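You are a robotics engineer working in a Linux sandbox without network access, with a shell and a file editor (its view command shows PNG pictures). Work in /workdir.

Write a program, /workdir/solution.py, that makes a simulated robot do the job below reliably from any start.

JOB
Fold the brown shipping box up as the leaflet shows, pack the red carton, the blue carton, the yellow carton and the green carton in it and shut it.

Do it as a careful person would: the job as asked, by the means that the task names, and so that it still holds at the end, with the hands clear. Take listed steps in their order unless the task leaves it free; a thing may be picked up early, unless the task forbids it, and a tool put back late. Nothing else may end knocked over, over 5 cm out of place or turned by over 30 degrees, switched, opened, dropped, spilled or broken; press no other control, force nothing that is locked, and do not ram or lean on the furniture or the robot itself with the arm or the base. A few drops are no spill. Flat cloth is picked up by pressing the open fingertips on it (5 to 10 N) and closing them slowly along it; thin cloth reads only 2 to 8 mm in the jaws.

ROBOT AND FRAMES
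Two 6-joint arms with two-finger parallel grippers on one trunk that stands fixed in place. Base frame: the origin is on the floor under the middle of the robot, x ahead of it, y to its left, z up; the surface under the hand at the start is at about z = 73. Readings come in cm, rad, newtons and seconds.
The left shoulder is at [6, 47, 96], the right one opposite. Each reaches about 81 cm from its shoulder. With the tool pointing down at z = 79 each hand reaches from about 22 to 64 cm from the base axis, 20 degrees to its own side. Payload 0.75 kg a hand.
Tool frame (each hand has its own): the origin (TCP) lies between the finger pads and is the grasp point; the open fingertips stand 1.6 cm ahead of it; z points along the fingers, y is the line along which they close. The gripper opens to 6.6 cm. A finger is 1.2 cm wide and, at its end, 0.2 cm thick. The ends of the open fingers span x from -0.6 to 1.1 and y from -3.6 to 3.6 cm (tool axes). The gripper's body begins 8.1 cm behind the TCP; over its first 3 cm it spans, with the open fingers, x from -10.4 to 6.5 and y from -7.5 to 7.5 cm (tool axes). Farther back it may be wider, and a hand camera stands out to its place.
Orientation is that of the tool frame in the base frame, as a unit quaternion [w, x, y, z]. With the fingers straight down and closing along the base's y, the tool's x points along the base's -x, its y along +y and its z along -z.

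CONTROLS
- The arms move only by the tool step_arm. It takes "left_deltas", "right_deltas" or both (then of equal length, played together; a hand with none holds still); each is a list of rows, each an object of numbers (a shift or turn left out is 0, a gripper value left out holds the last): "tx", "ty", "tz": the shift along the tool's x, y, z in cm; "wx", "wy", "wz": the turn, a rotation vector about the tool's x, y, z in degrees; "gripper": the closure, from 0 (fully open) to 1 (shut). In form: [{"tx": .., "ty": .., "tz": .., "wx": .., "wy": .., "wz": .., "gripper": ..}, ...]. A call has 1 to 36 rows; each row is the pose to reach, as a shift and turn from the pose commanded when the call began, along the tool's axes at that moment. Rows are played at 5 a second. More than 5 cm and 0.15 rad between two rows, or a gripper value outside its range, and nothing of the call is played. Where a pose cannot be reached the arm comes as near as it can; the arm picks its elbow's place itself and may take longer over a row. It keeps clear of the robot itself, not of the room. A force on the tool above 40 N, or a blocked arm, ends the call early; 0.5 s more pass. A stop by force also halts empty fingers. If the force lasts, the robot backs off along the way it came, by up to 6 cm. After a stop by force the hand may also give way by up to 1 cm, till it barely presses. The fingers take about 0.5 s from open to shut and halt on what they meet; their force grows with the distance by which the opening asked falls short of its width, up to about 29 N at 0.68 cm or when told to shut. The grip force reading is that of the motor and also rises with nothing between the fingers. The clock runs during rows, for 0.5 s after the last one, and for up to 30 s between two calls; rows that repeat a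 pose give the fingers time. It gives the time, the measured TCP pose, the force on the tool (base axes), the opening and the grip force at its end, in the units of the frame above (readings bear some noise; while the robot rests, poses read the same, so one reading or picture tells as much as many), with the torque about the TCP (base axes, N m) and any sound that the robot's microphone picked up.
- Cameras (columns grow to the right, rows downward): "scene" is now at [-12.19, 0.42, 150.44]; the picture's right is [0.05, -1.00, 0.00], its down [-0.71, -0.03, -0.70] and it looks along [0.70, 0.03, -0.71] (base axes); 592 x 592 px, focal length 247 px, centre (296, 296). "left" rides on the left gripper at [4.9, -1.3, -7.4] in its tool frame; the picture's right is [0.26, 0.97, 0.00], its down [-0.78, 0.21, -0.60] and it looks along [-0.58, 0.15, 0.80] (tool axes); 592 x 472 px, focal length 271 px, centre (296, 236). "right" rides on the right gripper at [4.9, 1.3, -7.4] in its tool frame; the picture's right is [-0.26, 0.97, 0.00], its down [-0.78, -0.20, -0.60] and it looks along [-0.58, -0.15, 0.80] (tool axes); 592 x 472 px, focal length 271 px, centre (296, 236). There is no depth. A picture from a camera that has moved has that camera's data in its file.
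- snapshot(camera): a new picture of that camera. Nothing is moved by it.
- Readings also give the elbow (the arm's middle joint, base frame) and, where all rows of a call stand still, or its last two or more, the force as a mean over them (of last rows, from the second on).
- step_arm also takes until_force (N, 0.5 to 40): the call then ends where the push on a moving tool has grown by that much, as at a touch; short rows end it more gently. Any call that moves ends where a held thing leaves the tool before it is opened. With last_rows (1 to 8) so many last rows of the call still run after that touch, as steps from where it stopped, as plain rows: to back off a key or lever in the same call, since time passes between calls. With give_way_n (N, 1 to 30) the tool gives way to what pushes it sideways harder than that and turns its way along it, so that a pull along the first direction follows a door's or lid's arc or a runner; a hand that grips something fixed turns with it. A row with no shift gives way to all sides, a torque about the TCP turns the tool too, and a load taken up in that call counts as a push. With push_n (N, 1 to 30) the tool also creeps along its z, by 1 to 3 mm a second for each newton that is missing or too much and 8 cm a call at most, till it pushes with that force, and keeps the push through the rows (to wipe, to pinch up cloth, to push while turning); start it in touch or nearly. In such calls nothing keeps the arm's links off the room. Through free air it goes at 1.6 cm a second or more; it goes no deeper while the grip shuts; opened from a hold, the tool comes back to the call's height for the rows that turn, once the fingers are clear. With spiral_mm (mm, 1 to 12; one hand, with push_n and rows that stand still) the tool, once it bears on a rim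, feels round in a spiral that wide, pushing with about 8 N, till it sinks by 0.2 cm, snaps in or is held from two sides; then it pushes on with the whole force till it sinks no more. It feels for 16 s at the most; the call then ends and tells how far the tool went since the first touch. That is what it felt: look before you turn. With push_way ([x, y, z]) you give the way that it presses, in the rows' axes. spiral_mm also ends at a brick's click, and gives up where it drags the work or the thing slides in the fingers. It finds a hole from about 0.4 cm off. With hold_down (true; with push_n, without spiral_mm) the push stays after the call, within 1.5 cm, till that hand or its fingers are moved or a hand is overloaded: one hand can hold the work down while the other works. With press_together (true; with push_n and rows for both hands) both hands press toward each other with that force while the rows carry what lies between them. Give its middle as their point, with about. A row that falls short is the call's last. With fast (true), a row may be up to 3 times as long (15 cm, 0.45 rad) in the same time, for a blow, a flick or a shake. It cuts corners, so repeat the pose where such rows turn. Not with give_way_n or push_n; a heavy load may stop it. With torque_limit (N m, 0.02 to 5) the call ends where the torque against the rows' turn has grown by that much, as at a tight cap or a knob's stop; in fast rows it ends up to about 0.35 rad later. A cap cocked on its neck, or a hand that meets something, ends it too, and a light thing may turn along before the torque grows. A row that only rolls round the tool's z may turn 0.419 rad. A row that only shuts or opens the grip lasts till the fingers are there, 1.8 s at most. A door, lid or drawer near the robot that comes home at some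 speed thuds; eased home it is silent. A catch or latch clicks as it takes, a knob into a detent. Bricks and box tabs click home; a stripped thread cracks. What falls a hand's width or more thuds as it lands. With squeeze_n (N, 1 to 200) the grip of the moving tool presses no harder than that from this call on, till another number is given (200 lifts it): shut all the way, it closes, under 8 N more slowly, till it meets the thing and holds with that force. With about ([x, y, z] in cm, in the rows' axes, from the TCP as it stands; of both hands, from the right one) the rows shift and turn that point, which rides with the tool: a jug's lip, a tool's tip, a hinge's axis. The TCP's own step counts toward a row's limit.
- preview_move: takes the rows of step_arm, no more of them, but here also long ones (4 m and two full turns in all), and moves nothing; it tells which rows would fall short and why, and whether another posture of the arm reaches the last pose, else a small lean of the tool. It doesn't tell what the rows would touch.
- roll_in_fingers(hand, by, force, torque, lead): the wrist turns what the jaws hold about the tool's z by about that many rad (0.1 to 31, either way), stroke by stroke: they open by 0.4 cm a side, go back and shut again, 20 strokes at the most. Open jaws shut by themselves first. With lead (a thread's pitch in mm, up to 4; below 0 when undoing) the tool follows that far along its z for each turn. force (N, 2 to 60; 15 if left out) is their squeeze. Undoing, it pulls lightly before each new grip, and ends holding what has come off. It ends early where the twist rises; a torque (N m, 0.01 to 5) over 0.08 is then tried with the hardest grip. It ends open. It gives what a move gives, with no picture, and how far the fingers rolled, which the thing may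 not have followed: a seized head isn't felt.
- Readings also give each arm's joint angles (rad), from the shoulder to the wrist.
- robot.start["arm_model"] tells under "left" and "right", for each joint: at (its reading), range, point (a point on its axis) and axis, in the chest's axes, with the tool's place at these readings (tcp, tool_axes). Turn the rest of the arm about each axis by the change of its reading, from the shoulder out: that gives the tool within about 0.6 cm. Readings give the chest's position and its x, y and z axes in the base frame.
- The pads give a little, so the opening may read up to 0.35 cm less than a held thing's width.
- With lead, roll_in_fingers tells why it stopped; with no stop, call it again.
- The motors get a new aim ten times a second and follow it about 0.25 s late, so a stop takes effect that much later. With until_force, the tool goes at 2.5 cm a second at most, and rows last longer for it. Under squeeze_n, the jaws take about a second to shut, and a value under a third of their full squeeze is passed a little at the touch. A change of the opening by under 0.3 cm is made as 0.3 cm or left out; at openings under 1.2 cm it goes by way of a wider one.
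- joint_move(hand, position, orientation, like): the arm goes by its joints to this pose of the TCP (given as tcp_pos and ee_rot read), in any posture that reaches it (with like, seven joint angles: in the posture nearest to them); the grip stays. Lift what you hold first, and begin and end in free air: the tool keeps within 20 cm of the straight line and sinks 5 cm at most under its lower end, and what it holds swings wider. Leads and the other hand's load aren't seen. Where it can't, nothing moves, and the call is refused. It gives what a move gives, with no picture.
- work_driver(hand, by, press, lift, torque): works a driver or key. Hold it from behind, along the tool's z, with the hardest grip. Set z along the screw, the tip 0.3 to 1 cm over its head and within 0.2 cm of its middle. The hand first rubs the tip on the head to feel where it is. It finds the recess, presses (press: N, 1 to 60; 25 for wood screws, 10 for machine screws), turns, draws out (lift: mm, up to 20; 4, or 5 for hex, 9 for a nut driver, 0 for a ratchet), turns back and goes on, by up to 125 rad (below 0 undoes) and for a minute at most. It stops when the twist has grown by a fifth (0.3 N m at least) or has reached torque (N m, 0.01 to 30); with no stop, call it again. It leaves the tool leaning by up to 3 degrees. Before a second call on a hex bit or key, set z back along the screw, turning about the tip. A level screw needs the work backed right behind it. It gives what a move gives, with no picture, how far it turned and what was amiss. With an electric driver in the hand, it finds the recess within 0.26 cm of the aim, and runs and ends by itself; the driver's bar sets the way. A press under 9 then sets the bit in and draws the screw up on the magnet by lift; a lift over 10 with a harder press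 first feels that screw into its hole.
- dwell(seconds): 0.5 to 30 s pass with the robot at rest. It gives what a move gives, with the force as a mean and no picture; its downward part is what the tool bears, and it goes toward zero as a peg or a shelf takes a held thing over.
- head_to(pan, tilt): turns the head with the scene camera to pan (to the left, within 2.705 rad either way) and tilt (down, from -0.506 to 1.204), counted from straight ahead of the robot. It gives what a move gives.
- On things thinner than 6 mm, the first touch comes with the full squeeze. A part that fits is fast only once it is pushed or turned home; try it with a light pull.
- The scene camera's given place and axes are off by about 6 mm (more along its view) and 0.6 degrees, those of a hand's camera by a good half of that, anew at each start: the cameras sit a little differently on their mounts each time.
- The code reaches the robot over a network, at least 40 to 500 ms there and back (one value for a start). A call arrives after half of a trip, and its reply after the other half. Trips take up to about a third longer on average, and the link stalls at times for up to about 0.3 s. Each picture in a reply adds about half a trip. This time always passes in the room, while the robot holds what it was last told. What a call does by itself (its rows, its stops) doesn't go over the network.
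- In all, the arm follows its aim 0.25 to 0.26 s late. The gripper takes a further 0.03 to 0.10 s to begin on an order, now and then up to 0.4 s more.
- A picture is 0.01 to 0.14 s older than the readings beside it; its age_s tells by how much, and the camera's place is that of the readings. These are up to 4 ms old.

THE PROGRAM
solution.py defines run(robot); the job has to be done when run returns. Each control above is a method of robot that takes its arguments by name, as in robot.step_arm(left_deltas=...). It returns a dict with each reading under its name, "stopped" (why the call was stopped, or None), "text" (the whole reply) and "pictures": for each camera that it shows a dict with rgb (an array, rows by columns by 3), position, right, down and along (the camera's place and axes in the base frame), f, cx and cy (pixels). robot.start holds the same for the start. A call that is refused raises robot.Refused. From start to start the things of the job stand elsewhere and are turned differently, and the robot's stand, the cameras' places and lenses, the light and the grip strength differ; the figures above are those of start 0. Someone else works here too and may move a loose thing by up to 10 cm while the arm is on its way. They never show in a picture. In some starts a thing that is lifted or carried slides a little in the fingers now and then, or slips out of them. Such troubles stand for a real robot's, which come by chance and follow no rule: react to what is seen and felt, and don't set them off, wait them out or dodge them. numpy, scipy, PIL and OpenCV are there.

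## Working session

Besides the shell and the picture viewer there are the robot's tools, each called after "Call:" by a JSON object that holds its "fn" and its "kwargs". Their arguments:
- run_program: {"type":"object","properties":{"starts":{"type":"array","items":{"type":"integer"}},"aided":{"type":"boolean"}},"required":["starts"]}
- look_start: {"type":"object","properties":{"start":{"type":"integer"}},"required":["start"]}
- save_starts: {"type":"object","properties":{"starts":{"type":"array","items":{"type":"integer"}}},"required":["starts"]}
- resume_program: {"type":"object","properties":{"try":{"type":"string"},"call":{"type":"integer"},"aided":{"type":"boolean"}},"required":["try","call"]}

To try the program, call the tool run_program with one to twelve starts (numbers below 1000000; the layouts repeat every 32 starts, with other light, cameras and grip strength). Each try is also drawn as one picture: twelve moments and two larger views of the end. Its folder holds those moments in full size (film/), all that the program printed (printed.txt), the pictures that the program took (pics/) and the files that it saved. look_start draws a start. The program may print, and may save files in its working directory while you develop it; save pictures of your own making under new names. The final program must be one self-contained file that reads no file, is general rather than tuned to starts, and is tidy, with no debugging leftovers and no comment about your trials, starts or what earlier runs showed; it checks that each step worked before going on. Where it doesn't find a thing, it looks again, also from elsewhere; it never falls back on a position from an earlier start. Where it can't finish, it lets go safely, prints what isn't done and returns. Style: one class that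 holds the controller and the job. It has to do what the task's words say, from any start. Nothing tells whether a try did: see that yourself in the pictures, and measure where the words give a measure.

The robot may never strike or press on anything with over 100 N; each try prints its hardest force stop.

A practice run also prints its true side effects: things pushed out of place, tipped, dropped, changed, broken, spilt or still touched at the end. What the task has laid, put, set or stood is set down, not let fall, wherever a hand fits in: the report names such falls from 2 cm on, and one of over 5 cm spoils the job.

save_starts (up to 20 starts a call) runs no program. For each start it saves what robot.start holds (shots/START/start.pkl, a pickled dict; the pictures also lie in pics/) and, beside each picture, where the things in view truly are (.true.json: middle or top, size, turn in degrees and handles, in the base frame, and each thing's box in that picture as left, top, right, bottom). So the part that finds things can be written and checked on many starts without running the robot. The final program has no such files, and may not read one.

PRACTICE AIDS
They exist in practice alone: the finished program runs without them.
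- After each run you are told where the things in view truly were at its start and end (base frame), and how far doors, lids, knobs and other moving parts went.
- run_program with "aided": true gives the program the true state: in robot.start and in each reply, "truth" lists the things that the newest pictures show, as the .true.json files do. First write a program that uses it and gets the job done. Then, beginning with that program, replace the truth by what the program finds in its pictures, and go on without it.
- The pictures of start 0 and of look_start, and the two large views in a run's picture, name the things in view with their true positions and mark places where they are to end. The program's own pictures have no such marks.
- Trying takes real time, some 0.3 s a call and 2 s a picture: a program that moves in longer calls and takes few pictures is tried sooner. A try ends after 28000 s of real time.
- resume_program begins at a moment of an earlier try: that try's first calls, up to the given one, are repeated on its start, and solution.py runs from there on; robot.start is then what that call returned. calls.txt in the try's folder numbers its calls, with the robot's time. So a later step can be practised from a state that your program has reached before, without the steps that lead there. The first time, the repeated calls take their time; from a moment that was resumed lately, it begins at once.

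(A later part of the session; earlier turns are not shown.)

```bash
cd /workdir; sed -n 1,620p final.py
```

```text
"""Folds a flat shipping box up, packs four cartons in it and shuts it.

Lengths are in cm and angles in degrees, but for those of the joints. Poses are given in the box's
frame: its origin is on the table under the middle of the box's floor, X points to the side wall
nearer to the robot, Y to the lid and Z up. The frame is a mirrored one where the lid lies to the
robot's left, so the same moves serve either way. The "fore" hand is the one at the front wall, the
"rear" hand the one at the lid.

One Kalman filter holds the errors of the joint readings and camera mounts, the box's place and the
angle of each crease. It is fed with the outline of the card against the table.
"""
import re
from collections import namedtuple
from contextlib import suppress
from functools import partial
from itertools import cycle
from types import SimpleNamespace

import cv2
import numpy as np
from scipy.optimize import minimize
from scipy.spatial import cKDTree
from scipy.spatial.transform import Rotation

X, Y, Z = np.eye(3)
TABLE = 73.0
HANDS = ("left", "right")
JOINTS = [0, 1, 3, 4, 5, 6]
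JAW = 6.6
TIP = np.array([0.43, 0, 1.6])  # middle of the fingers' ends in the tool frame
TIP_HALF_WIDTH = 0.55
LEAD = np.array([[3, 6.5, 2.5, 3, 4, 3.5], [-3, -5, -12.5, -3, -4, -3.5]]) / 1000  # rad that a joint trails, either way
LEAD_PER_REACH = np.outer([-0.245, -0.83], np.eye(6)[1]) / 1000
STIFFNESS = np.array([200, 270, 270, 60, 75, 40])  # N m per rad

Pose = namedtuple("Pose", "tip tool gap push", defaults=(JAW, np.zeros(3)))
Panel = namedtuple("Panel", "parent hinge out pieces")


def unit(vector):
    return np.asarray(vector) / np.linalg.norm(vector)


def cos_sin(degrees):
    return np.cos(np.radians(degrees)), np.sin(np.radians(degrees))


def bearing(x, y):
    return np.degrees(np.arctan2(y, x))


def turn(vector):
    """The rotation matrix of a rotation vector."""
    angle = np.sqrt(vector @ vector)
    if angle < 1e-12:
        return np.eye(3)
    x, y, z = vector / angle
    skew = np.array([[0, -z, y], [z, 0, -x], [-y, x, 0]])
    return np.eye(3) + np.sin(angle) * skew + (1 - np.cos(angle)) * (skew @ skew)


def about(axis, degrees):
    return turn(unit(axis) * np.radians(degrees))


def spin(start, end):
    """The rotation vector from one set of axes to another, along the first."""
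    return Rotation.from_matrix(start.T @ end).as_rotvec()


def frame(z, x):
    z = unit(z)
    x = unit(x - z * (x @ z))
    return np.column_stack([x, np.cross(z, x), z])


def twist(axis, point):
    return np.concatenate([axis, np.cross(point, axis)], axis=-1)


def posed(point, along, side, style, gap=JAW, push=np.zeros(3)):
    """Fingers that reach along one direction to a point and close across it and the side direction.

    style is (lean, flip): the hand leans toward the side, and has its camera there if flip is 1.
    """
    c, s = cos_sin(style[0])
    tool = frame(along * c - side * s, style[1] * (side * c + along * s))
    return Pose(point - along * TIP_HALF_WIDTH * abs(s), tool, gap, push)


def jaw(hinge, out, side, style, x, z, tilt, gap, down=0, inward=0, squeeze=0, finger=1):
    """Jaws across a crease, the outer (1) or inner (-1) fingertip x outside it and z above it."""
    c, s = cos_sin(tilt)
    point = hinge + out * x + Z * z - finger * (out * c + Z * s) * gap / 2
    return posed(point, out * s - Z * c, side, style, max(0, gap - squeeze), -down * Z - inward * out)


def moved(pose, shift):
    return pose._replace(tip=pose.tip + shift)


def swung(pose, point, axis, degrees):
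    rotation = about(axis, degrees)
    return pose._replace(tip=point + rotation @ (pose.tip - point), tool=rotation @ pose.tool)


def pressed(pose, force):
    return pose._replace(push=-force * Z)


def between(start, end, share):
    tool = start.tool @ turn(share * spin(start.tool, end.tool))
    tip, gap, push = (a + share * (b - a) for a, b in
                      ((start.tip, end.tip), (start.gap, end.gap), (start.push, end.push)))
    return Pose(tip, tool, gap, push)


def shares(pairs, step, swing):
    """Where to divide the lines between pairs of poses so that no part of any is too long."""
    count = max(max(np.linalg.norm(end.tip - start.tip) / step, np.linalg.norm(spin(start.tool, end.tool)) / swing,
                    np.linalg.norm(end.push - start.push) / 5) for start, end in pairs)
    return np.linspace(0, 1, 2 + int(count - 1e-3))[1:]


def styles(*leans, flips=(1, -1)):
    return [(lean, flip) for lean in leans for flip in flips]


def block(x, y, depth):
    spans = [np.linspace(a, b, int(abs(b - a) / 1.6) + 2) for a, b in (x, y, (-depth[0], -depth[1]))]
    grid = np.array(np.meshgrid(*spans)).reshape(3, -1).T
    return grid[((grid == grid.min(0)) | (grid == grid.max(0))).any(1)]


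BODY = np.vstack([block((-3.4, 2.6), (-7.5, 7.5), (9, 11.5)), block((-10.8, 2.6), (-3.2, 3.2), (11, 16)),
                  block((2.6, 6.1), (-3, 3), (8.5, 11.5)), block((-3.7, 2.9), (-3.3, 3.3), (16, 24))])
FINGER = np.array([[i * (TIP_HALF_WIDTH + 0.31 * min(d, 7)), j * (0.2 + 0.38 * min(d, 7)), -d]
                   for d in np.arange(0, 9, 0.8) for i in (-1, 0, 1) for j in (0, 1)])
FINGER_OUTLINE = np.array([[1.12, 1.35, -3], [0.52, 0, 0], [-0.52, 0, 0], [-1.51, 0.26, -3]])


def hull(pose):
    """Points on the outside of a gripper."""
    finger = FINGER + pose.gap / 2 * Y
    return pose.tip + np.vstack([finger, finger * [1, -1, 1], BODY]) @ pose.tool.T


def ground(eye, points):
    """Where the lines of sight through these points meet the table's plane."""
    return eye + (points - eye) * (eye[2] - TABLE) / np.maximum(eye[2] - points[:, 2:], 1)


def is_over_table(points):
    return (abs(points[:, :2] - [46, 0]) < [26, 56]).all(1)


def mirrored(outline):
    return [(-x, y) for x, y in outline[::-1]]


def whole(half):
    return half + mirrored(half)


CARD = 0.3
HALF_LENGTH, HALF_WIDTH, WALL, LID, FLAP, WING = 9.65, 8.15, 4.78, 15.3, 3.95, 3.8
TAB = [(3.5, -17.9), (3.7, -18.25), (6.8, -18.25), (7, -17.9)]
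PANELS = {
    "floor": Panel(None, (0, 0), None, [whole([(9.65, -8.15), (9.65, 8.15)])]),
    "front": Panel("floor", (0, -8.15), -Y, [whole([(9.8, -12.95), (9.8, -8.15)])]),
    "top": Panel("front", (0, -12.95), -Y, [whole([(9.3, -13.65), (9.3, -12.95)])]),
    "inner": Panel("top", (0, -13.65), -Y, [whole([(9.05, -17.95), (9.3, -13.65)]), TAB, mirrored(TAB)]),
    "back": Panel("floor", (0, 8.15), Y, [whole([(9.8, 8.15), (9.8, 12.95)])]),
    "lid": Panel("back", (0, 12.95), Y, [whole([(9.2, 12.95), (9.2, 28.25)])]),
    "flap": Panel("lid", (0, 28.25), Y, [whole([(8.6, 28.25), (7.45, 32.2)])]),
    "near wall": Panel("floor", (9.65, 0), X, [[(9.65, -7.8), (14.43, -7.8), (14.43, 7.8), (9.65, 7.8)]]),
    "near front ear": Panel("near wall", (12, -7.8), -Y,
                            [[(10, -7.8), (10, -13.52), (13.2, -13.52), (14.22, -11.55), (14.25, -7.8)]]),
    "near back ear": Panel("near wall", (12, 7.8), Y,
                           [[(14.25, 7.8), (14.25, 11.4), (13.15, 13.35), (10, 13.35), (10, 7.8)]]),
    "near wing": Panel("lid", (9.2, 21.5), X, [[(9.2, 13.3), (9.7, 13.6), (10.6, 14.3), (11.5, 15.3),
                                                (12.3, 16.6), (13, 18.05), (13, 26.1), (9.2, 27.7)]]),
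}
PANELS.update({
    name.replace("near", "far"): Panel(p.parent.replace("near", "far"), (-p.hinge[0], p.hinge[1]),
                                       p.out * [-1, 1, 1], [mirrored(p.pieces[0])])
    for name, p in PANELS.items() if "near" in name})
CREASES = list(PANELS)[1:]
SIDE_WALLS = ("near wall", "far wall")
EARS = ("near front ear", "far front ear", "near back ear", "far back ear")


def panel_frames(angles):
    """For each panel, the rotation and shift that take it from the flat blank to where it stands."""
    frames = {"floor": (np.eye(3), np.zeros(3))}
    for name in CREASES:
        panel = PANELS[name]
        rotation, shift = frames[panel.parent]
        hinge, fold = np.array([*panel.hinge, CARD / 2]), about(np.cross(panel.out, Z), angles[name])
        frames[name] = rotation @ fold, shift + rotation @ (hinge - fold @ hinge)
    return frames


def lineage(name):
    return [name] + lineage(PANELS[name].parent) if name != "floor" else []


def prism(outline, height):
    return np.array([(x, y, z) for z in (0, height) for x, y in outline], float)


CARTONS = {"red": (4.4, 4.4, 2.4), "blue": (5.6, 3.8, 2.4), "yellow": (6.0, 3.4, 1.8), "green": (7.8, 2.8, 2.2)}
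WALL_LEANS = (22, 26, 18, 42, 34, 10, 0, 50)
SLOTS = {"red": (-3.4, 2.6), "blue": (3, 2.8), "yellow": (-4.3, -2.9), "green": (3.5, -3)}  # nearer, to the left
TABLE_COLOUR = np.array([0.85, 1, 0.87])

# Places (x, y, yaw) of the box at which the arms can reach what they work on
FLAT_SPOT = np.array([42.5, 3, 180])
WALL_SPOT = np.array([39, 6.5, 180])
EAR_SPOT = np.array([37.3, 0.6, 177])
FRONT_SPOT = np.array([39, 2, 178])
LID_SPOT = np.array([40, 9, 176])
FOLD_SPOTS = {"far wing": np.array([40, 6, 155]), "near wing": np.array([46, 5, 180]), "flap": np.array([40, 4, 182])}
SWEEP_SPOT = np.array([40, 4, 182])
PACK_SPOT = np.array([37.5, 0.5, 180])
SHUT_SPOT = np.array([39.7, 14.7, 183])

# Where each unknown stands in the filter's state
OFFSET = {"left": slice(0, 6), "right": slice(6, 12)}
MOUNT = {"left": slice(12, 18), "right": slice(18, 24), "scene": slice(24, 30)}
JITTER = slice(30, 36)
PLACE = slice(36, 39)
ANGLE = {name: 39 + k for k, name in enumerate(CREASES)}
FIRST_DOUBT = np.array([0.05] * 12 + ([0.25, 0.25, 0.45] + [0.005] * 3) * 2 + [0.5, 0.5, 0.9] + [0.01] * 3
                       + [0.04] * 3 + [0.0015] * 3 + [20, 20, 50] + [0.3] * len(CREASES))


class BoxPacker:
    """The controller and the job."""

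    def __init__(self, robot):
        self.robot = robot
        self.reading = robot.start
        self.state = np.zeros(len(FIRST_DOUBT))
        self.spread = np.diag(FIRST_DOUBT ** 2)
        self.mirror, self.fore, self.rear = 1, "left", "right"
        self.model = {hand: self.arm_model(hand) for hand in HANDS}
        self.sent = {hand: self.read_pose(hand) for hand in HANDS}
        self.aim = {hand: self.joints(hand) for hand in HANDS}
        self.gap = {hand: self.width(hand) for hand in HANDS}
        self.push = {hand: np.zeros(3) for hand in HANDS}
        self.heading = {hand: np.zeros(6) for hand in HANDS}
        self.adrift = set(HANDS)
        self.mount = {hand: self.camera_mount(hand) for hand in HANDS}
        self.balance = {name: self.white_balance(picture) for name, picture in robot.start["pictures"].items()}
        self.holding = {}
        self.cartons = {}
        self.failed_holds = []
        self.clicks = 0
        self.locked = ()

    # Readings and frames

    def ask(self, control, **arguments):
        """Calls one of the robot's controls, and counts the clicks that it heard."""
        reply = getattr(self.robot, control)(**arguments)
        self.clicks += sum(line.count("click") for line in re.findall(r"heard:.*", reply["text"]))
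        return reply

    def read_pose(self, hand):
        w, x, y, z = self.reading[hand + "_ee_rot"]
        return np.array(self.reading[hand + "_tcp_pos"]), Rotation.from_quat([x, y, z, w]).as_matrix()

    def joints(self, hand):
        return np.array(self.reading[hand + "_joint angles"])[JOINTS]

    def width(self, hand):
        return self.reading[hand + "_gripper_width"]

    def other(self, hand):
        return HANDS[hand == "left"]

    def own_side(self, hand):
        return -Y if hand == self.fore else Y

    def angle(self, name):
        return self.state[ANGLE[name]]

    def angles(self, **changed):
        return {name: self.angle(name) for name in CREASES} | changed

    def box_frame(self, place=None):
        """Origin and axes of the box's frame; a place is (x, y, yaw) as if the lid lay to the right."""
        x, y, yaw = self.state[PLACE] if place is None else place
        return np.array([x, self.mirror * y, TABLE]), about(Z, yaw) * [[1], [self.mirror], [1]]

    def to_base(self, pose, place=None):
        origin, axes = self.box_frame(place)
        return Pose(origin + axes @ pose.tip, axes @ pose.tool * [1, self.mirror, 1], pose.gap, axes @ pose.push)

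    def to_box(self, pose):
        origin, axes = self.box_frame()
        return Pose((pose.tip - origin) @ axes, axes.T @ pose.tool * [1, self.mirror, 1], pose.gap, pose.push @ axes)

    def aimed(self, hand):
        tip, tool = self.forward(hand, self.aim[hand] + self.state[OFFSET[hand]])[:2]
        return self.to_box(Pose(tip, tool, self.gap[hand], self.push[hand]))

    def reached(self, hand):
        tip, tool = self.forward(hand, self.joints(hand) + self.state[OFFSET[hand]])[:2]
        return self.to_box(Pose(tip, tool, self.width(hand)))

    # Kinematics, in the base frame

    def arm_model(self, hand):
        given, chest = self.robot.start["arm_model"][hand], np.array(self.robot.start["chest position"])
        tool = Rotation.from_matrix(np.array(given["tool_axes"]).T).as_matrix()
        return SimpleNamespace(
            at=np.array(given["at"])[JOINTS], range=np.array(given["range"])[JOINTS],
            points=np.array(given["point"])[JOINTS] + chest, axes=[unit(given["axis"][j]) for j in JOINTS],
            tip=np.array(given["tcp"]) + chest + tool @ TIP, tool=tool)

    def forward(self, hand, q):
        """The fingertips' place, the tool's axes and the Jacobian."""
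        model, rotation, shift, axes, points = self.model[hand], np.eye(3), np.zeros(3), [], []
        for axis, point, angle in zip(model.axes, model.points, q - model.at):
            axes.append(rotation @ axis)
            points.append(rotation @ point + shift)
            rotation = rotation @ turn(axis * angle)
            shift = points[-1] - rotation @ point
        tip = rotation @ model.tip + shift
        return tip, rotation @ model.tool, np.hstack([np.cross(axes, tip - np.array(points)), axes]).T

    def limits(self, hand):
        low, high = (self.model[hand].range + self.state[OFFSET[hand], None] + [0.04, -0.04]).T
        low[2], low[4] = 0.25, 0.05  # off the straight elbow and the straight wrist
        return low, high

    def inverse(self, hand, pose, q):
        """Joint angles near q for a pose, and their slack, which is below 0 where it is out of reach."""
        low, high = self.limits(hand)
        weight = np.array([1, 1, 1, 10, 10, 10])
        for _ in range(30):
            tip, tool, jacobian = self.forward(hand, q)
            error = np.concatenate([pose.tip - tip, tool @ spin(tool, pose.tool)]) * weight
            if np.linalg.norm(error) < 0.01:
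                return q, min((q - low).min(), (high - q).min())
            jacobian = jacobian * weight[:, None]
            step = np.linalg.solve(jacobian.T @ jacobian + 0.1 * np.eye(6), jacobian.T @ error)
            q = np.clip(q + step * min(1, 0.4 / abs(step).max()), low, high)
        return q, -np.linalg.norm(error)

    def posture(self, hand, pose):
        model, found = self.model[hand], []
        wrist, home = pose.tip - 21 * pose.tool[:, 2] - model.points[0], model.points[4] - model.points[0]
        waist = model.at[0] + np.radians(bearing(*wrist[:2]) - bearing(*home[:2])) * model.axes[0][2]
        for forearm in (0, 1.3, -1.3):
            q = np.array([waist, 0.7, 1.4, forearm, 1.0, 0])
            x = self.forward(hand, q)[1].T @ pose.tool[:, 0]
            q[5] = np.arctan2(x[1], x[0]) * np.sign(model.axes[5] @ model.tool[:, 2])
            found.append(self.inverse(hand, pose, q))
            if found[-1][1] >= 0:
                break
        return max(found, key=lambda result: result[1])

    def trunk_gap(self, hand, q, gap):
        """How far the gripper keeps from the trunk and the arm's foot, by the readings that the robot goes by."""
        points = hull(Pose(*self.forward(hand, q - self.state[OFFSET[hand]])[:2], gap))
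        foot = np.linalg.norm(points - [*self.model[hand].points[0][:2], 86], axis=1) - 10.5
        return min(np.maximum(points[:, 0] - 18, points[:, 2] - 83.2).min(), foot.min())

    # Moving

    def room(self, hand, way, neighbour=None):
        """The least slack along a way: in the joints, and to the trunk, the table and the other hand."""
        way = [self.to_base(pose) for pose in way]
        others = cKDTree(hull(self.to_base(neighbour or self.aimed(self.other(hand)))))
        q, least = self.posture(hand, way[0])
        for start, end in zip(way[:1] + way, way):
            for share in shares([(pressed(start, 0), pressed(end, 0))], 4, 0.2):
                if least < 0:
                    return least
                pose = between(start, end, share)
                q, slack = self.inverse(hand, pose, q)
                points = hull(pose)
                least = min(least, slack, self.trunk_gap(hand, q, pose.gap) / 3,
                            (points[-len(BODY):, 2].min() - TABLE) / 3,
                            (others.query(points, distance_upper_bound=6)[0].min() - 1.5) / 8)
        return least

    def choose(self, hand, way, options, enough=0.2, neighbour=None):
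        """The first option whose way leaves enough room, else the roomiest."""
        rooms = []
        for option in options:
            rooms.append(self.room(hand, way(option), neighbour))
            if rooms[-1] > enough:
                break
        if max(rooms) < 0:
            raise RuntimeError(f"the {hand} hand has no room")
        return options[int(np.argmax(rooms))]

    def move(self, ways, step=2.2, swing=0.1, **options):
        """Takes each hand in straight lines through its poses, both in step."""
        last = {hand: self.aimed(hand) for hand in ways}
        q = {hand: self.aim[hand] + self.state[OFFSET[hand]] for hand in ways}
        rows = {hand: [] for hand in ways}
        for k in range(max(map(len, ways.values()))):
            goal = {hand: way[min(k, len(way) - 1)] for hand, way in ways.items()}
            for share in shares([(last[hand], goal[hand]) for hand in ways], step, swing):
                for hand in ways:
                    pose = self.to_base(between(last[hand], goal[hand], share))
                    q[hand], slack = self.inverse(hand, pose, q[hand])
                    if slack < -0.4:
                        raise RuntimeError(f"the {hand} hand cannot reach that far")
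                    rows[hand].append((q[hand], 0 if goal[hand].gap == 0 and pose.gap < 0.8 else pose.gap, pose.push))
            last = goal
        self.play(rows, **options)

    def go(self, hand, *way, **options):
        self.move({hand: list(way)}, **options)

    def command(self, hand, q, gap, push):
        """The TCP pose to ask for: ahead of the joints' friction, and as far beyond as the push needs."""
        aim = q - self.state[OFFSET[hand]]
        self.heading[hand] = np.clip(self.heading[hand] + (aim - self.aim[hand]) / 0.002, -1, 1)
        self.aim[hand], self.gap[hand], self.push[hand] = aim, gap, push
        tip, tool, jacobian = self.forward(hand, q)
        reach = np.hypot(*(tip - 15 * tool[:, 2] - self.model[hand].points[0])[:2])
        rising, falling = LEAD + LEAD_PER_REACH * reach
        lead = (rising + falling + self.heading[hand] * (rising - falling)) / 2
        bend = push @ jacobian[:3] / 100 / STIFFNESS
        tip, tool = self.forward(hand, aim + lead + bend)[:2]
        return Pose(tip - tool @ TIP, tool, gap)

    def delta(self, hand, pose):
        place, tool = self.sent[hand]
        closure = np.clip(round(20 - 20 * pose.gap / JAW) / 20, 0, 1)
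        values = [*(pose.tip - place) @ tool, *np.degrees(spin(tool, pose.tool)), closure]
        return dict(zip(("tx", "ty", "tz", "wx", "wy", "wz", "gripper"), map(float, values)))

    def play(self, rows, **options):
        """Sends rows of (joint angles, gap, push). Card that slips out of the jaws is no reason to stop."""
        queue, last = {hand: [] for hand in rows}, {hand: Pose(*self.sent[hand]) for hand in rows}
        for step in zip(*rows.values()):
            goal = {hand: self.command(hand, *row) for hand, row in zip(rows, step)}
            limits = (14, 0.42) if "fast" in options else (4.8, 0.14)
            for share in shares([(last[hand], goal[hand]) for hand in rows], *limits):
                for hand in rows:
                    queue[hand].append(between(last[hand], goal[hand], share)._replace(gap=goal[hand].gap))
            last = goal
        while any(queue.values()):
            deltas = {hand + "_deltas": [self.delta(hand, pose) for pose in way[:36]] for hand, way in queue.items()}
            try:
                self.reading = self.ask("step_arm", **deltas, **options)
            except self.robot.Refused as refusal:
                self.halt(f"a move was refused: {refusal}")
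            stop = self.reading["stopped"] or ""
            shortfalls = re.findall(r"short by ([\d.]+) cm and ([\d.]+) rad", self.reading["text"])
            if stop or shortfalls:
                self.adrift = set(HANDS)
            if "left the tool" in stop:
                done, count = int(re.search(r"row (\d+)", stop).group(1)) - 1, max(map(len, queue.values()))
                for hand in HANDS:
                    rest = queue.get(hand, [Pose(*self.sent[hand], self.gap[hand])] * count)[done:]
                    self.sent[hand] = self.read_pose(hand)
                    queue[hand] = [between(Pose(*self.sent[hand], rest[0].gap), rest[0], 0.5)] + rest
            elif stop:
                self.sent = {hand: self.read_pose(hand) for hand in HANDS}
                self.halt(stop)
            else:
                self.sent.update({hand: way[:36][-1][:2] for hand, way in queue.items()})
                queue = {hand: way[36:] for hand, way in queue.items()}
                if any(float(shift) > 1.2 or float(angle) > 0.15 for shift, angle in shortfalls):
                    self.halt("a pose was out of reach")

    def halt(self, reason):
        for hand in HANDS:
            self.aim[hand], self.push[hand], self.heading[hand] = self.joints(hand), np.zeros(3), np.zeros(6)
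        raise RuntimeError(reason)

    def anchor(self, hand):
        """Rows count from the commanded pose, which a stop leaves uncertain; a joint move sets it anew."""
        if hand in self.adrift:
            place, tool = self.sent[hand]
            with suppress(self.robot.Refused):
                self.reading = self.ask(
                    "joint_move", hand=hand, position=place.tolist(), like=list(self.reading[hand + "_joint angles"]),
                    orientation=np.roll(Rotation.from_matrix(tool).as_quat(), 1).tolist())
                self.adrift.remove(hand)

    def wait(self, seconds):
        self.reading = self.ask("dwell", seconds=seconds)

    def arc(self, hand, start, end):
        """Rows that go by the joints from one pose to another, and not below the line between them."""
        start, end = self.to_base(start), self.to_base(end)
        first, reach = self.inverse(hand, start, self.aim[hand] + self.state[OFFSET[hand]])
        final, slack = self.posture(hand, end)
        if min(reach, slack) < -0.2:
            return []
        rows, last = [], start
        for share in np.linspace(0, 1, 161)[1:]:
            q, line = first + share * (final - first), between(start, end, share)
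            pose = Pose(*self.forward(hand, q)[:2])
            if (share == 1 or np.linalg.norm(pose.tip - last.tip) > 3.5
                    or np.linalg.norm(spin(last.tool, pose.tool)) > 0.14):
                last = pose
                q = self.inverse(hand, moved(pose, max(0, line.tip[2] - pose.tip[2]) * Z), q)[0]
                rows.append((q, line.gap, np.zeros(3)))
        return rows

    def card_points(self):
        origin, axes = self.box_frame()
        points = []
        for name, (rotation, shift) in panel_frames(self.angles()).items():
            corners = prism(PANELS[name].pieces[0], CARD)
            (x0, y0, _), (x1, y1, _) = corners.min(0), corners.max(0)
            points.append(block((x0, x1), (y0, y1), (0, -CARD)) @ rotation.T + shift)
        return origin + np.vstack(points) @ axes.T

    def travel(self, hand, goal):
        """Goes through free air to a pose, on the lowest level that clears the box and the other hand."""
        obstacles = cKDTree(np.vstack([self.card_points(), hull(self.to_base(self.aimed(self.other(hand))))]))

        def clearance(q, gap, _):
            points = hull(Pose(*self.forward(hand, q)[:2], gap))
            return min(obstacles.query(points, distance_upper_bound=5)[0].min(), self.trunk_gap(hand, q, gap) + 1.5,
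                       points[-len(BODY):, 2].min() - TABLE, 2.5)

        here, routes = pressed(self.aimed(hand), 0), []
        for level in (8, 12, 17, 23, 29):
            start, end = (moved(pose, max(0, level - pose.tip[2]) * Z) for pose in (here, goal))
            rows = self.arc(hand, start, end)
            if rows:
                routes.append((min(clearance(*row) for row in rows), start, rows))
                if routes[-1][0] >= 2.5:
                    break
        if not routes:
            raise RuntimeError(f"the {hand} hand finds no way")
        _, start, rows = max(routes, key=lambda route: route[0])
        if start.tip[2] > here.tip[2] + 0.5:
            self.go(hand, start)
        self.anchor(hand)
        self.play({hand: rows + rows[-1:]}, squeeze_n=200, fast=True)
        if np.linalg.norm(self.aimed(hand).tip - goal.tip) > 0.1:
            self.go(hand, goal)

    def park(self, hand):
        left = 1 if hand == "left" else -1
        goal = self.to_box(Pose(np.array([30, 33 * left, TABLE + 19]), frame(-Z, left * Y)))
        if np.linalg.norm(self.aimed(hand).tip - goal.tip) > 3:
            self.travel(hand, goal)

    # Pictures

    def camera_mount(self, hand):
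        picture = self.robot.start["pictures"][hand]
        tip, tool = self.forward(hand, self.joints(hand))[:2]
        return (picture["position"] - tip) @ tool, tool.T @ frame(picture["along"], np.array(picture["right"]))

    @staticmethod
    def white_balance(picture):
        """Gains that give the table its usual green."""
        table = np.array([(x, y, TABLE) for x in range(28, 58) for y in range(-45, 46)]) - picture["position"]
        local = table @ np.column_stack([picture["right"], picture["down"], picture["along"]])
        centre = np.array([picture["cx"], picture["cy"]])
        pixels = local[:, :2] / np.maximum(local[:, 2:], 1) * picture["f"]
        columns, rows = (pixels[(abs(pixels) < centre - 1).all(1)] + centre).astype(int).T
        colours = cv2.blur(picture["rgb"], (5, 5))[rows, columns].astype(float)
        colours = colours[(abs(colours.sum(1) - 360) < 180) & (colours[:, 0] < 0.97 * colours[:, 1])]
        return TABLE_COLOUR / np.median(colours / colours[:, 1:2], 0) if len(colours) > 50 else np.ones(3)

    def develop(self, name, picture):
        """A picture with what is needed to measure in it.

        Its card image is 1 on card, -1 on the table and 0 where sunlight leaves no colour to tell by.
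        """
        raw = cv2.GaussianBlur(picture["rgb"].astype(np.float32), (0, 0), 0.7)
        rgb = (raw + (self.balance[name] - 1) * np.interp(raw, (0, 160, 255), (0, 160, 0))).astype(np.float32)
        (red, green, blue), total = rgb.transpose(2, 0, 1), rgb.sum(2)
        hue = (red - green + np.interp(total, (540, 700), (0, 0.25)) * (red - blue)) / (total + 30)
        card = np.clip(hue * np.interp(total, (480, 600, 680), (20, 45, 100)), -1.3, 1.3).astype(np.float32)
        card[(card < 0) & (raw[..., 0] > max(212, 0.96 * np.percentile(raw[..., 0], 99.9)))] = 0
        shot = SimpleNamespace(name=name, rgb=rgb, card=card, f=picture["f"],
                               centre=np.array([picture["cx"], picture["cy"]]) - 0.5)
        if name == "scene":
            shot.mount = np.array(picture["position"]), frame(picture["along"], np.array(picture["right"]))
            return shot
        shot.mount, shot.joints, shot.gap = self.mount[name], self.joints(name), self.width(name)
        tip, tool = self.forward(name, shot.joints + self.state[OFFSET[name]])[:2]
        view, fingers = self.view(shot, self.state), np.zeros(total.shape, np.uint8)
        for side in (1, -1):
            pixels = view.project(tip + ((FINGER + shot.gap / 2 * Y) * [1, side, 1]) @ tool.T)
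            cv2.fillConvexPoly(fingers, cv2.convexHull(pixels.astype(np.int32)), 1)
        shot.card[cv2.dilate(fingers, np.ones((7, 7))) > 0] = 0
        return shot

    def snap(self, name):
        return self.develop(name, self.ask("snapshot", camera=name)["pictures"][name])

    def view(self, shot, state):
        """Where the camera was, and the twist by which each unknown moves it."""
        (place, axes), twists = shot.mount, np.zeros((len(state), 6))
        if shot.name in HANDS:
            tip, tool, jacobian = self.forward(shot.name, shot.joints + state[OFFSET[shot.name]])
            place, axes = tip + tool @ place, tool @ axes
            twists[OFFSET[shot.name]] = twist(jacobian[3:].T, tip) + np.hstack([np.zeros((6, 3)), jacobian[:3].T])
        error = state[MOUNT[shot.name]] + state[JITTER]
        place, axes = place + axes @ error[:3], axes @ turn(error[3:])
        twists[MOUNT[shot.name]] = twists[JITTER] = np.vstack([np.hstack([np.zeros((3, 3)), axes.T]),
                                                               twist(axes.T, place)])

        def project(points):
            local = (points - place) @ axes
            return local[..., :2] / np.maximum(local[..., 2:], 0.5) * shot.f + shot.centre

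        return SimpleNamespace(place=place, axes=axes, twists=twists, project=project)

    def solids(self, state):
        """The pieces of card as (panel, corners) in the base frame, and the twist by which each unknown moves them."""
```

```bash
cd /workdir; for n in 753 1208 1220 1286 1447 1477 1510 1523 1530 1562 1598 1612; do echo "--- $n"; sed -n "${n},$((n+1))p" final.py; done; cat ed.py
```

```text
--- 753
                          lambda inside, outside: (inside > 0.4) & (outside < -0.4), (2.5, 1.6, 1, 0.6, 0.35, 0.2, 0.15))

--- 1208
        self.go(hand, *(inner(bearing(*line), np.hypot(*line), 18, 4, 0.9) for line in across), swing=0.012, squeeze_n=9)
        tilt, gap = bearing(*across[-1]), self.width(hand)
--- 1220
            return [at(style, WALL + 0.6, 8, 2, JAW), at(style, WALL + 0.6, 0, -3, JAW), at(style, WALL - 1, 1, 10, JAW)]

--- 1286
            point = HALF_LENGTH * wall + 7.8 * outward + (0.15 + up) * Z + 2.4 * rising + 4.4 * (outward * cp + inward * sp)
            return posed(point, -rising, outward * ca + inward * sa, style, gap)
--- 1447
        point = [*panel.hinge, CARD / 2] + along * axis + (0.4 if gap > 4 else 0.6) * rising - (gap / 2 - aside) * inward
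        pose = posed(shift + rotation @ point, -rotation @ rising, rotation @ axis, style, gap)
--- 1477
                        (8, 70), (3, 100), *[(2, 141)] * 4, (15, 110), (28, 68), (28, 68, 3, 1.5), (28, 68, 3, 1.5, 6)))]

--- 1510
        """Carries a carton as low as the card allows to (x, y) in the base frame and sets it down at one of the yaws."""
        (length, width, thickness), before = CARTONS[name], self.cartons[name]
--- 1523
                    *(at(place, height(place)) for place in np.linspace(start, end, 3 + int(abs(end - start)[:2].sum() / 4))),
                    at(end, floor), at(end, floor, release), at(end, 9, release)]
--- 1530
        if not self.note_cartons(self.snap(hand), [name], 0.75) or np.linalg.norm((self.cartons[name] - before)[:2]) > 4:
            self.park(hand)
--- 1562
        ring = np.array([[radius * c, radius * s, 0] for radius in (2, 5, 7) for c, s in map(cos_sin, range(0, 360, 30))])

--- 1598
            holds = [(turn, *style) for style in styles(0, 12, -12, 24, -24) for turn in (0, 90)[:1 + (length == width)]]
            yaws = bearing(*axes[:2, 0]) + np.arange(0, 360, 90 if length == width else 180)
--- 1612
                self.until(f"packing the {name} carton", partial(self.is_packed, name), lambda: next(steps)(name), tries=7)

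def sub(f,a,b):
    s=open(f).read(); assert s.count(a)==1,(f,a,s.count(a)); open(f,'w').write(s.replace(a,b))
def span(f,a,b,new):
    s=open(f).read(); i=s.index(a); j=s.index(b,i); open(f,'w').write(s[:i]+new+s[j:])
H,A,E,L,F,D=[f'/workdir/src/{n}.py' for n in ('1head','2arm','3eye','4look','5fold','6lid')]
```

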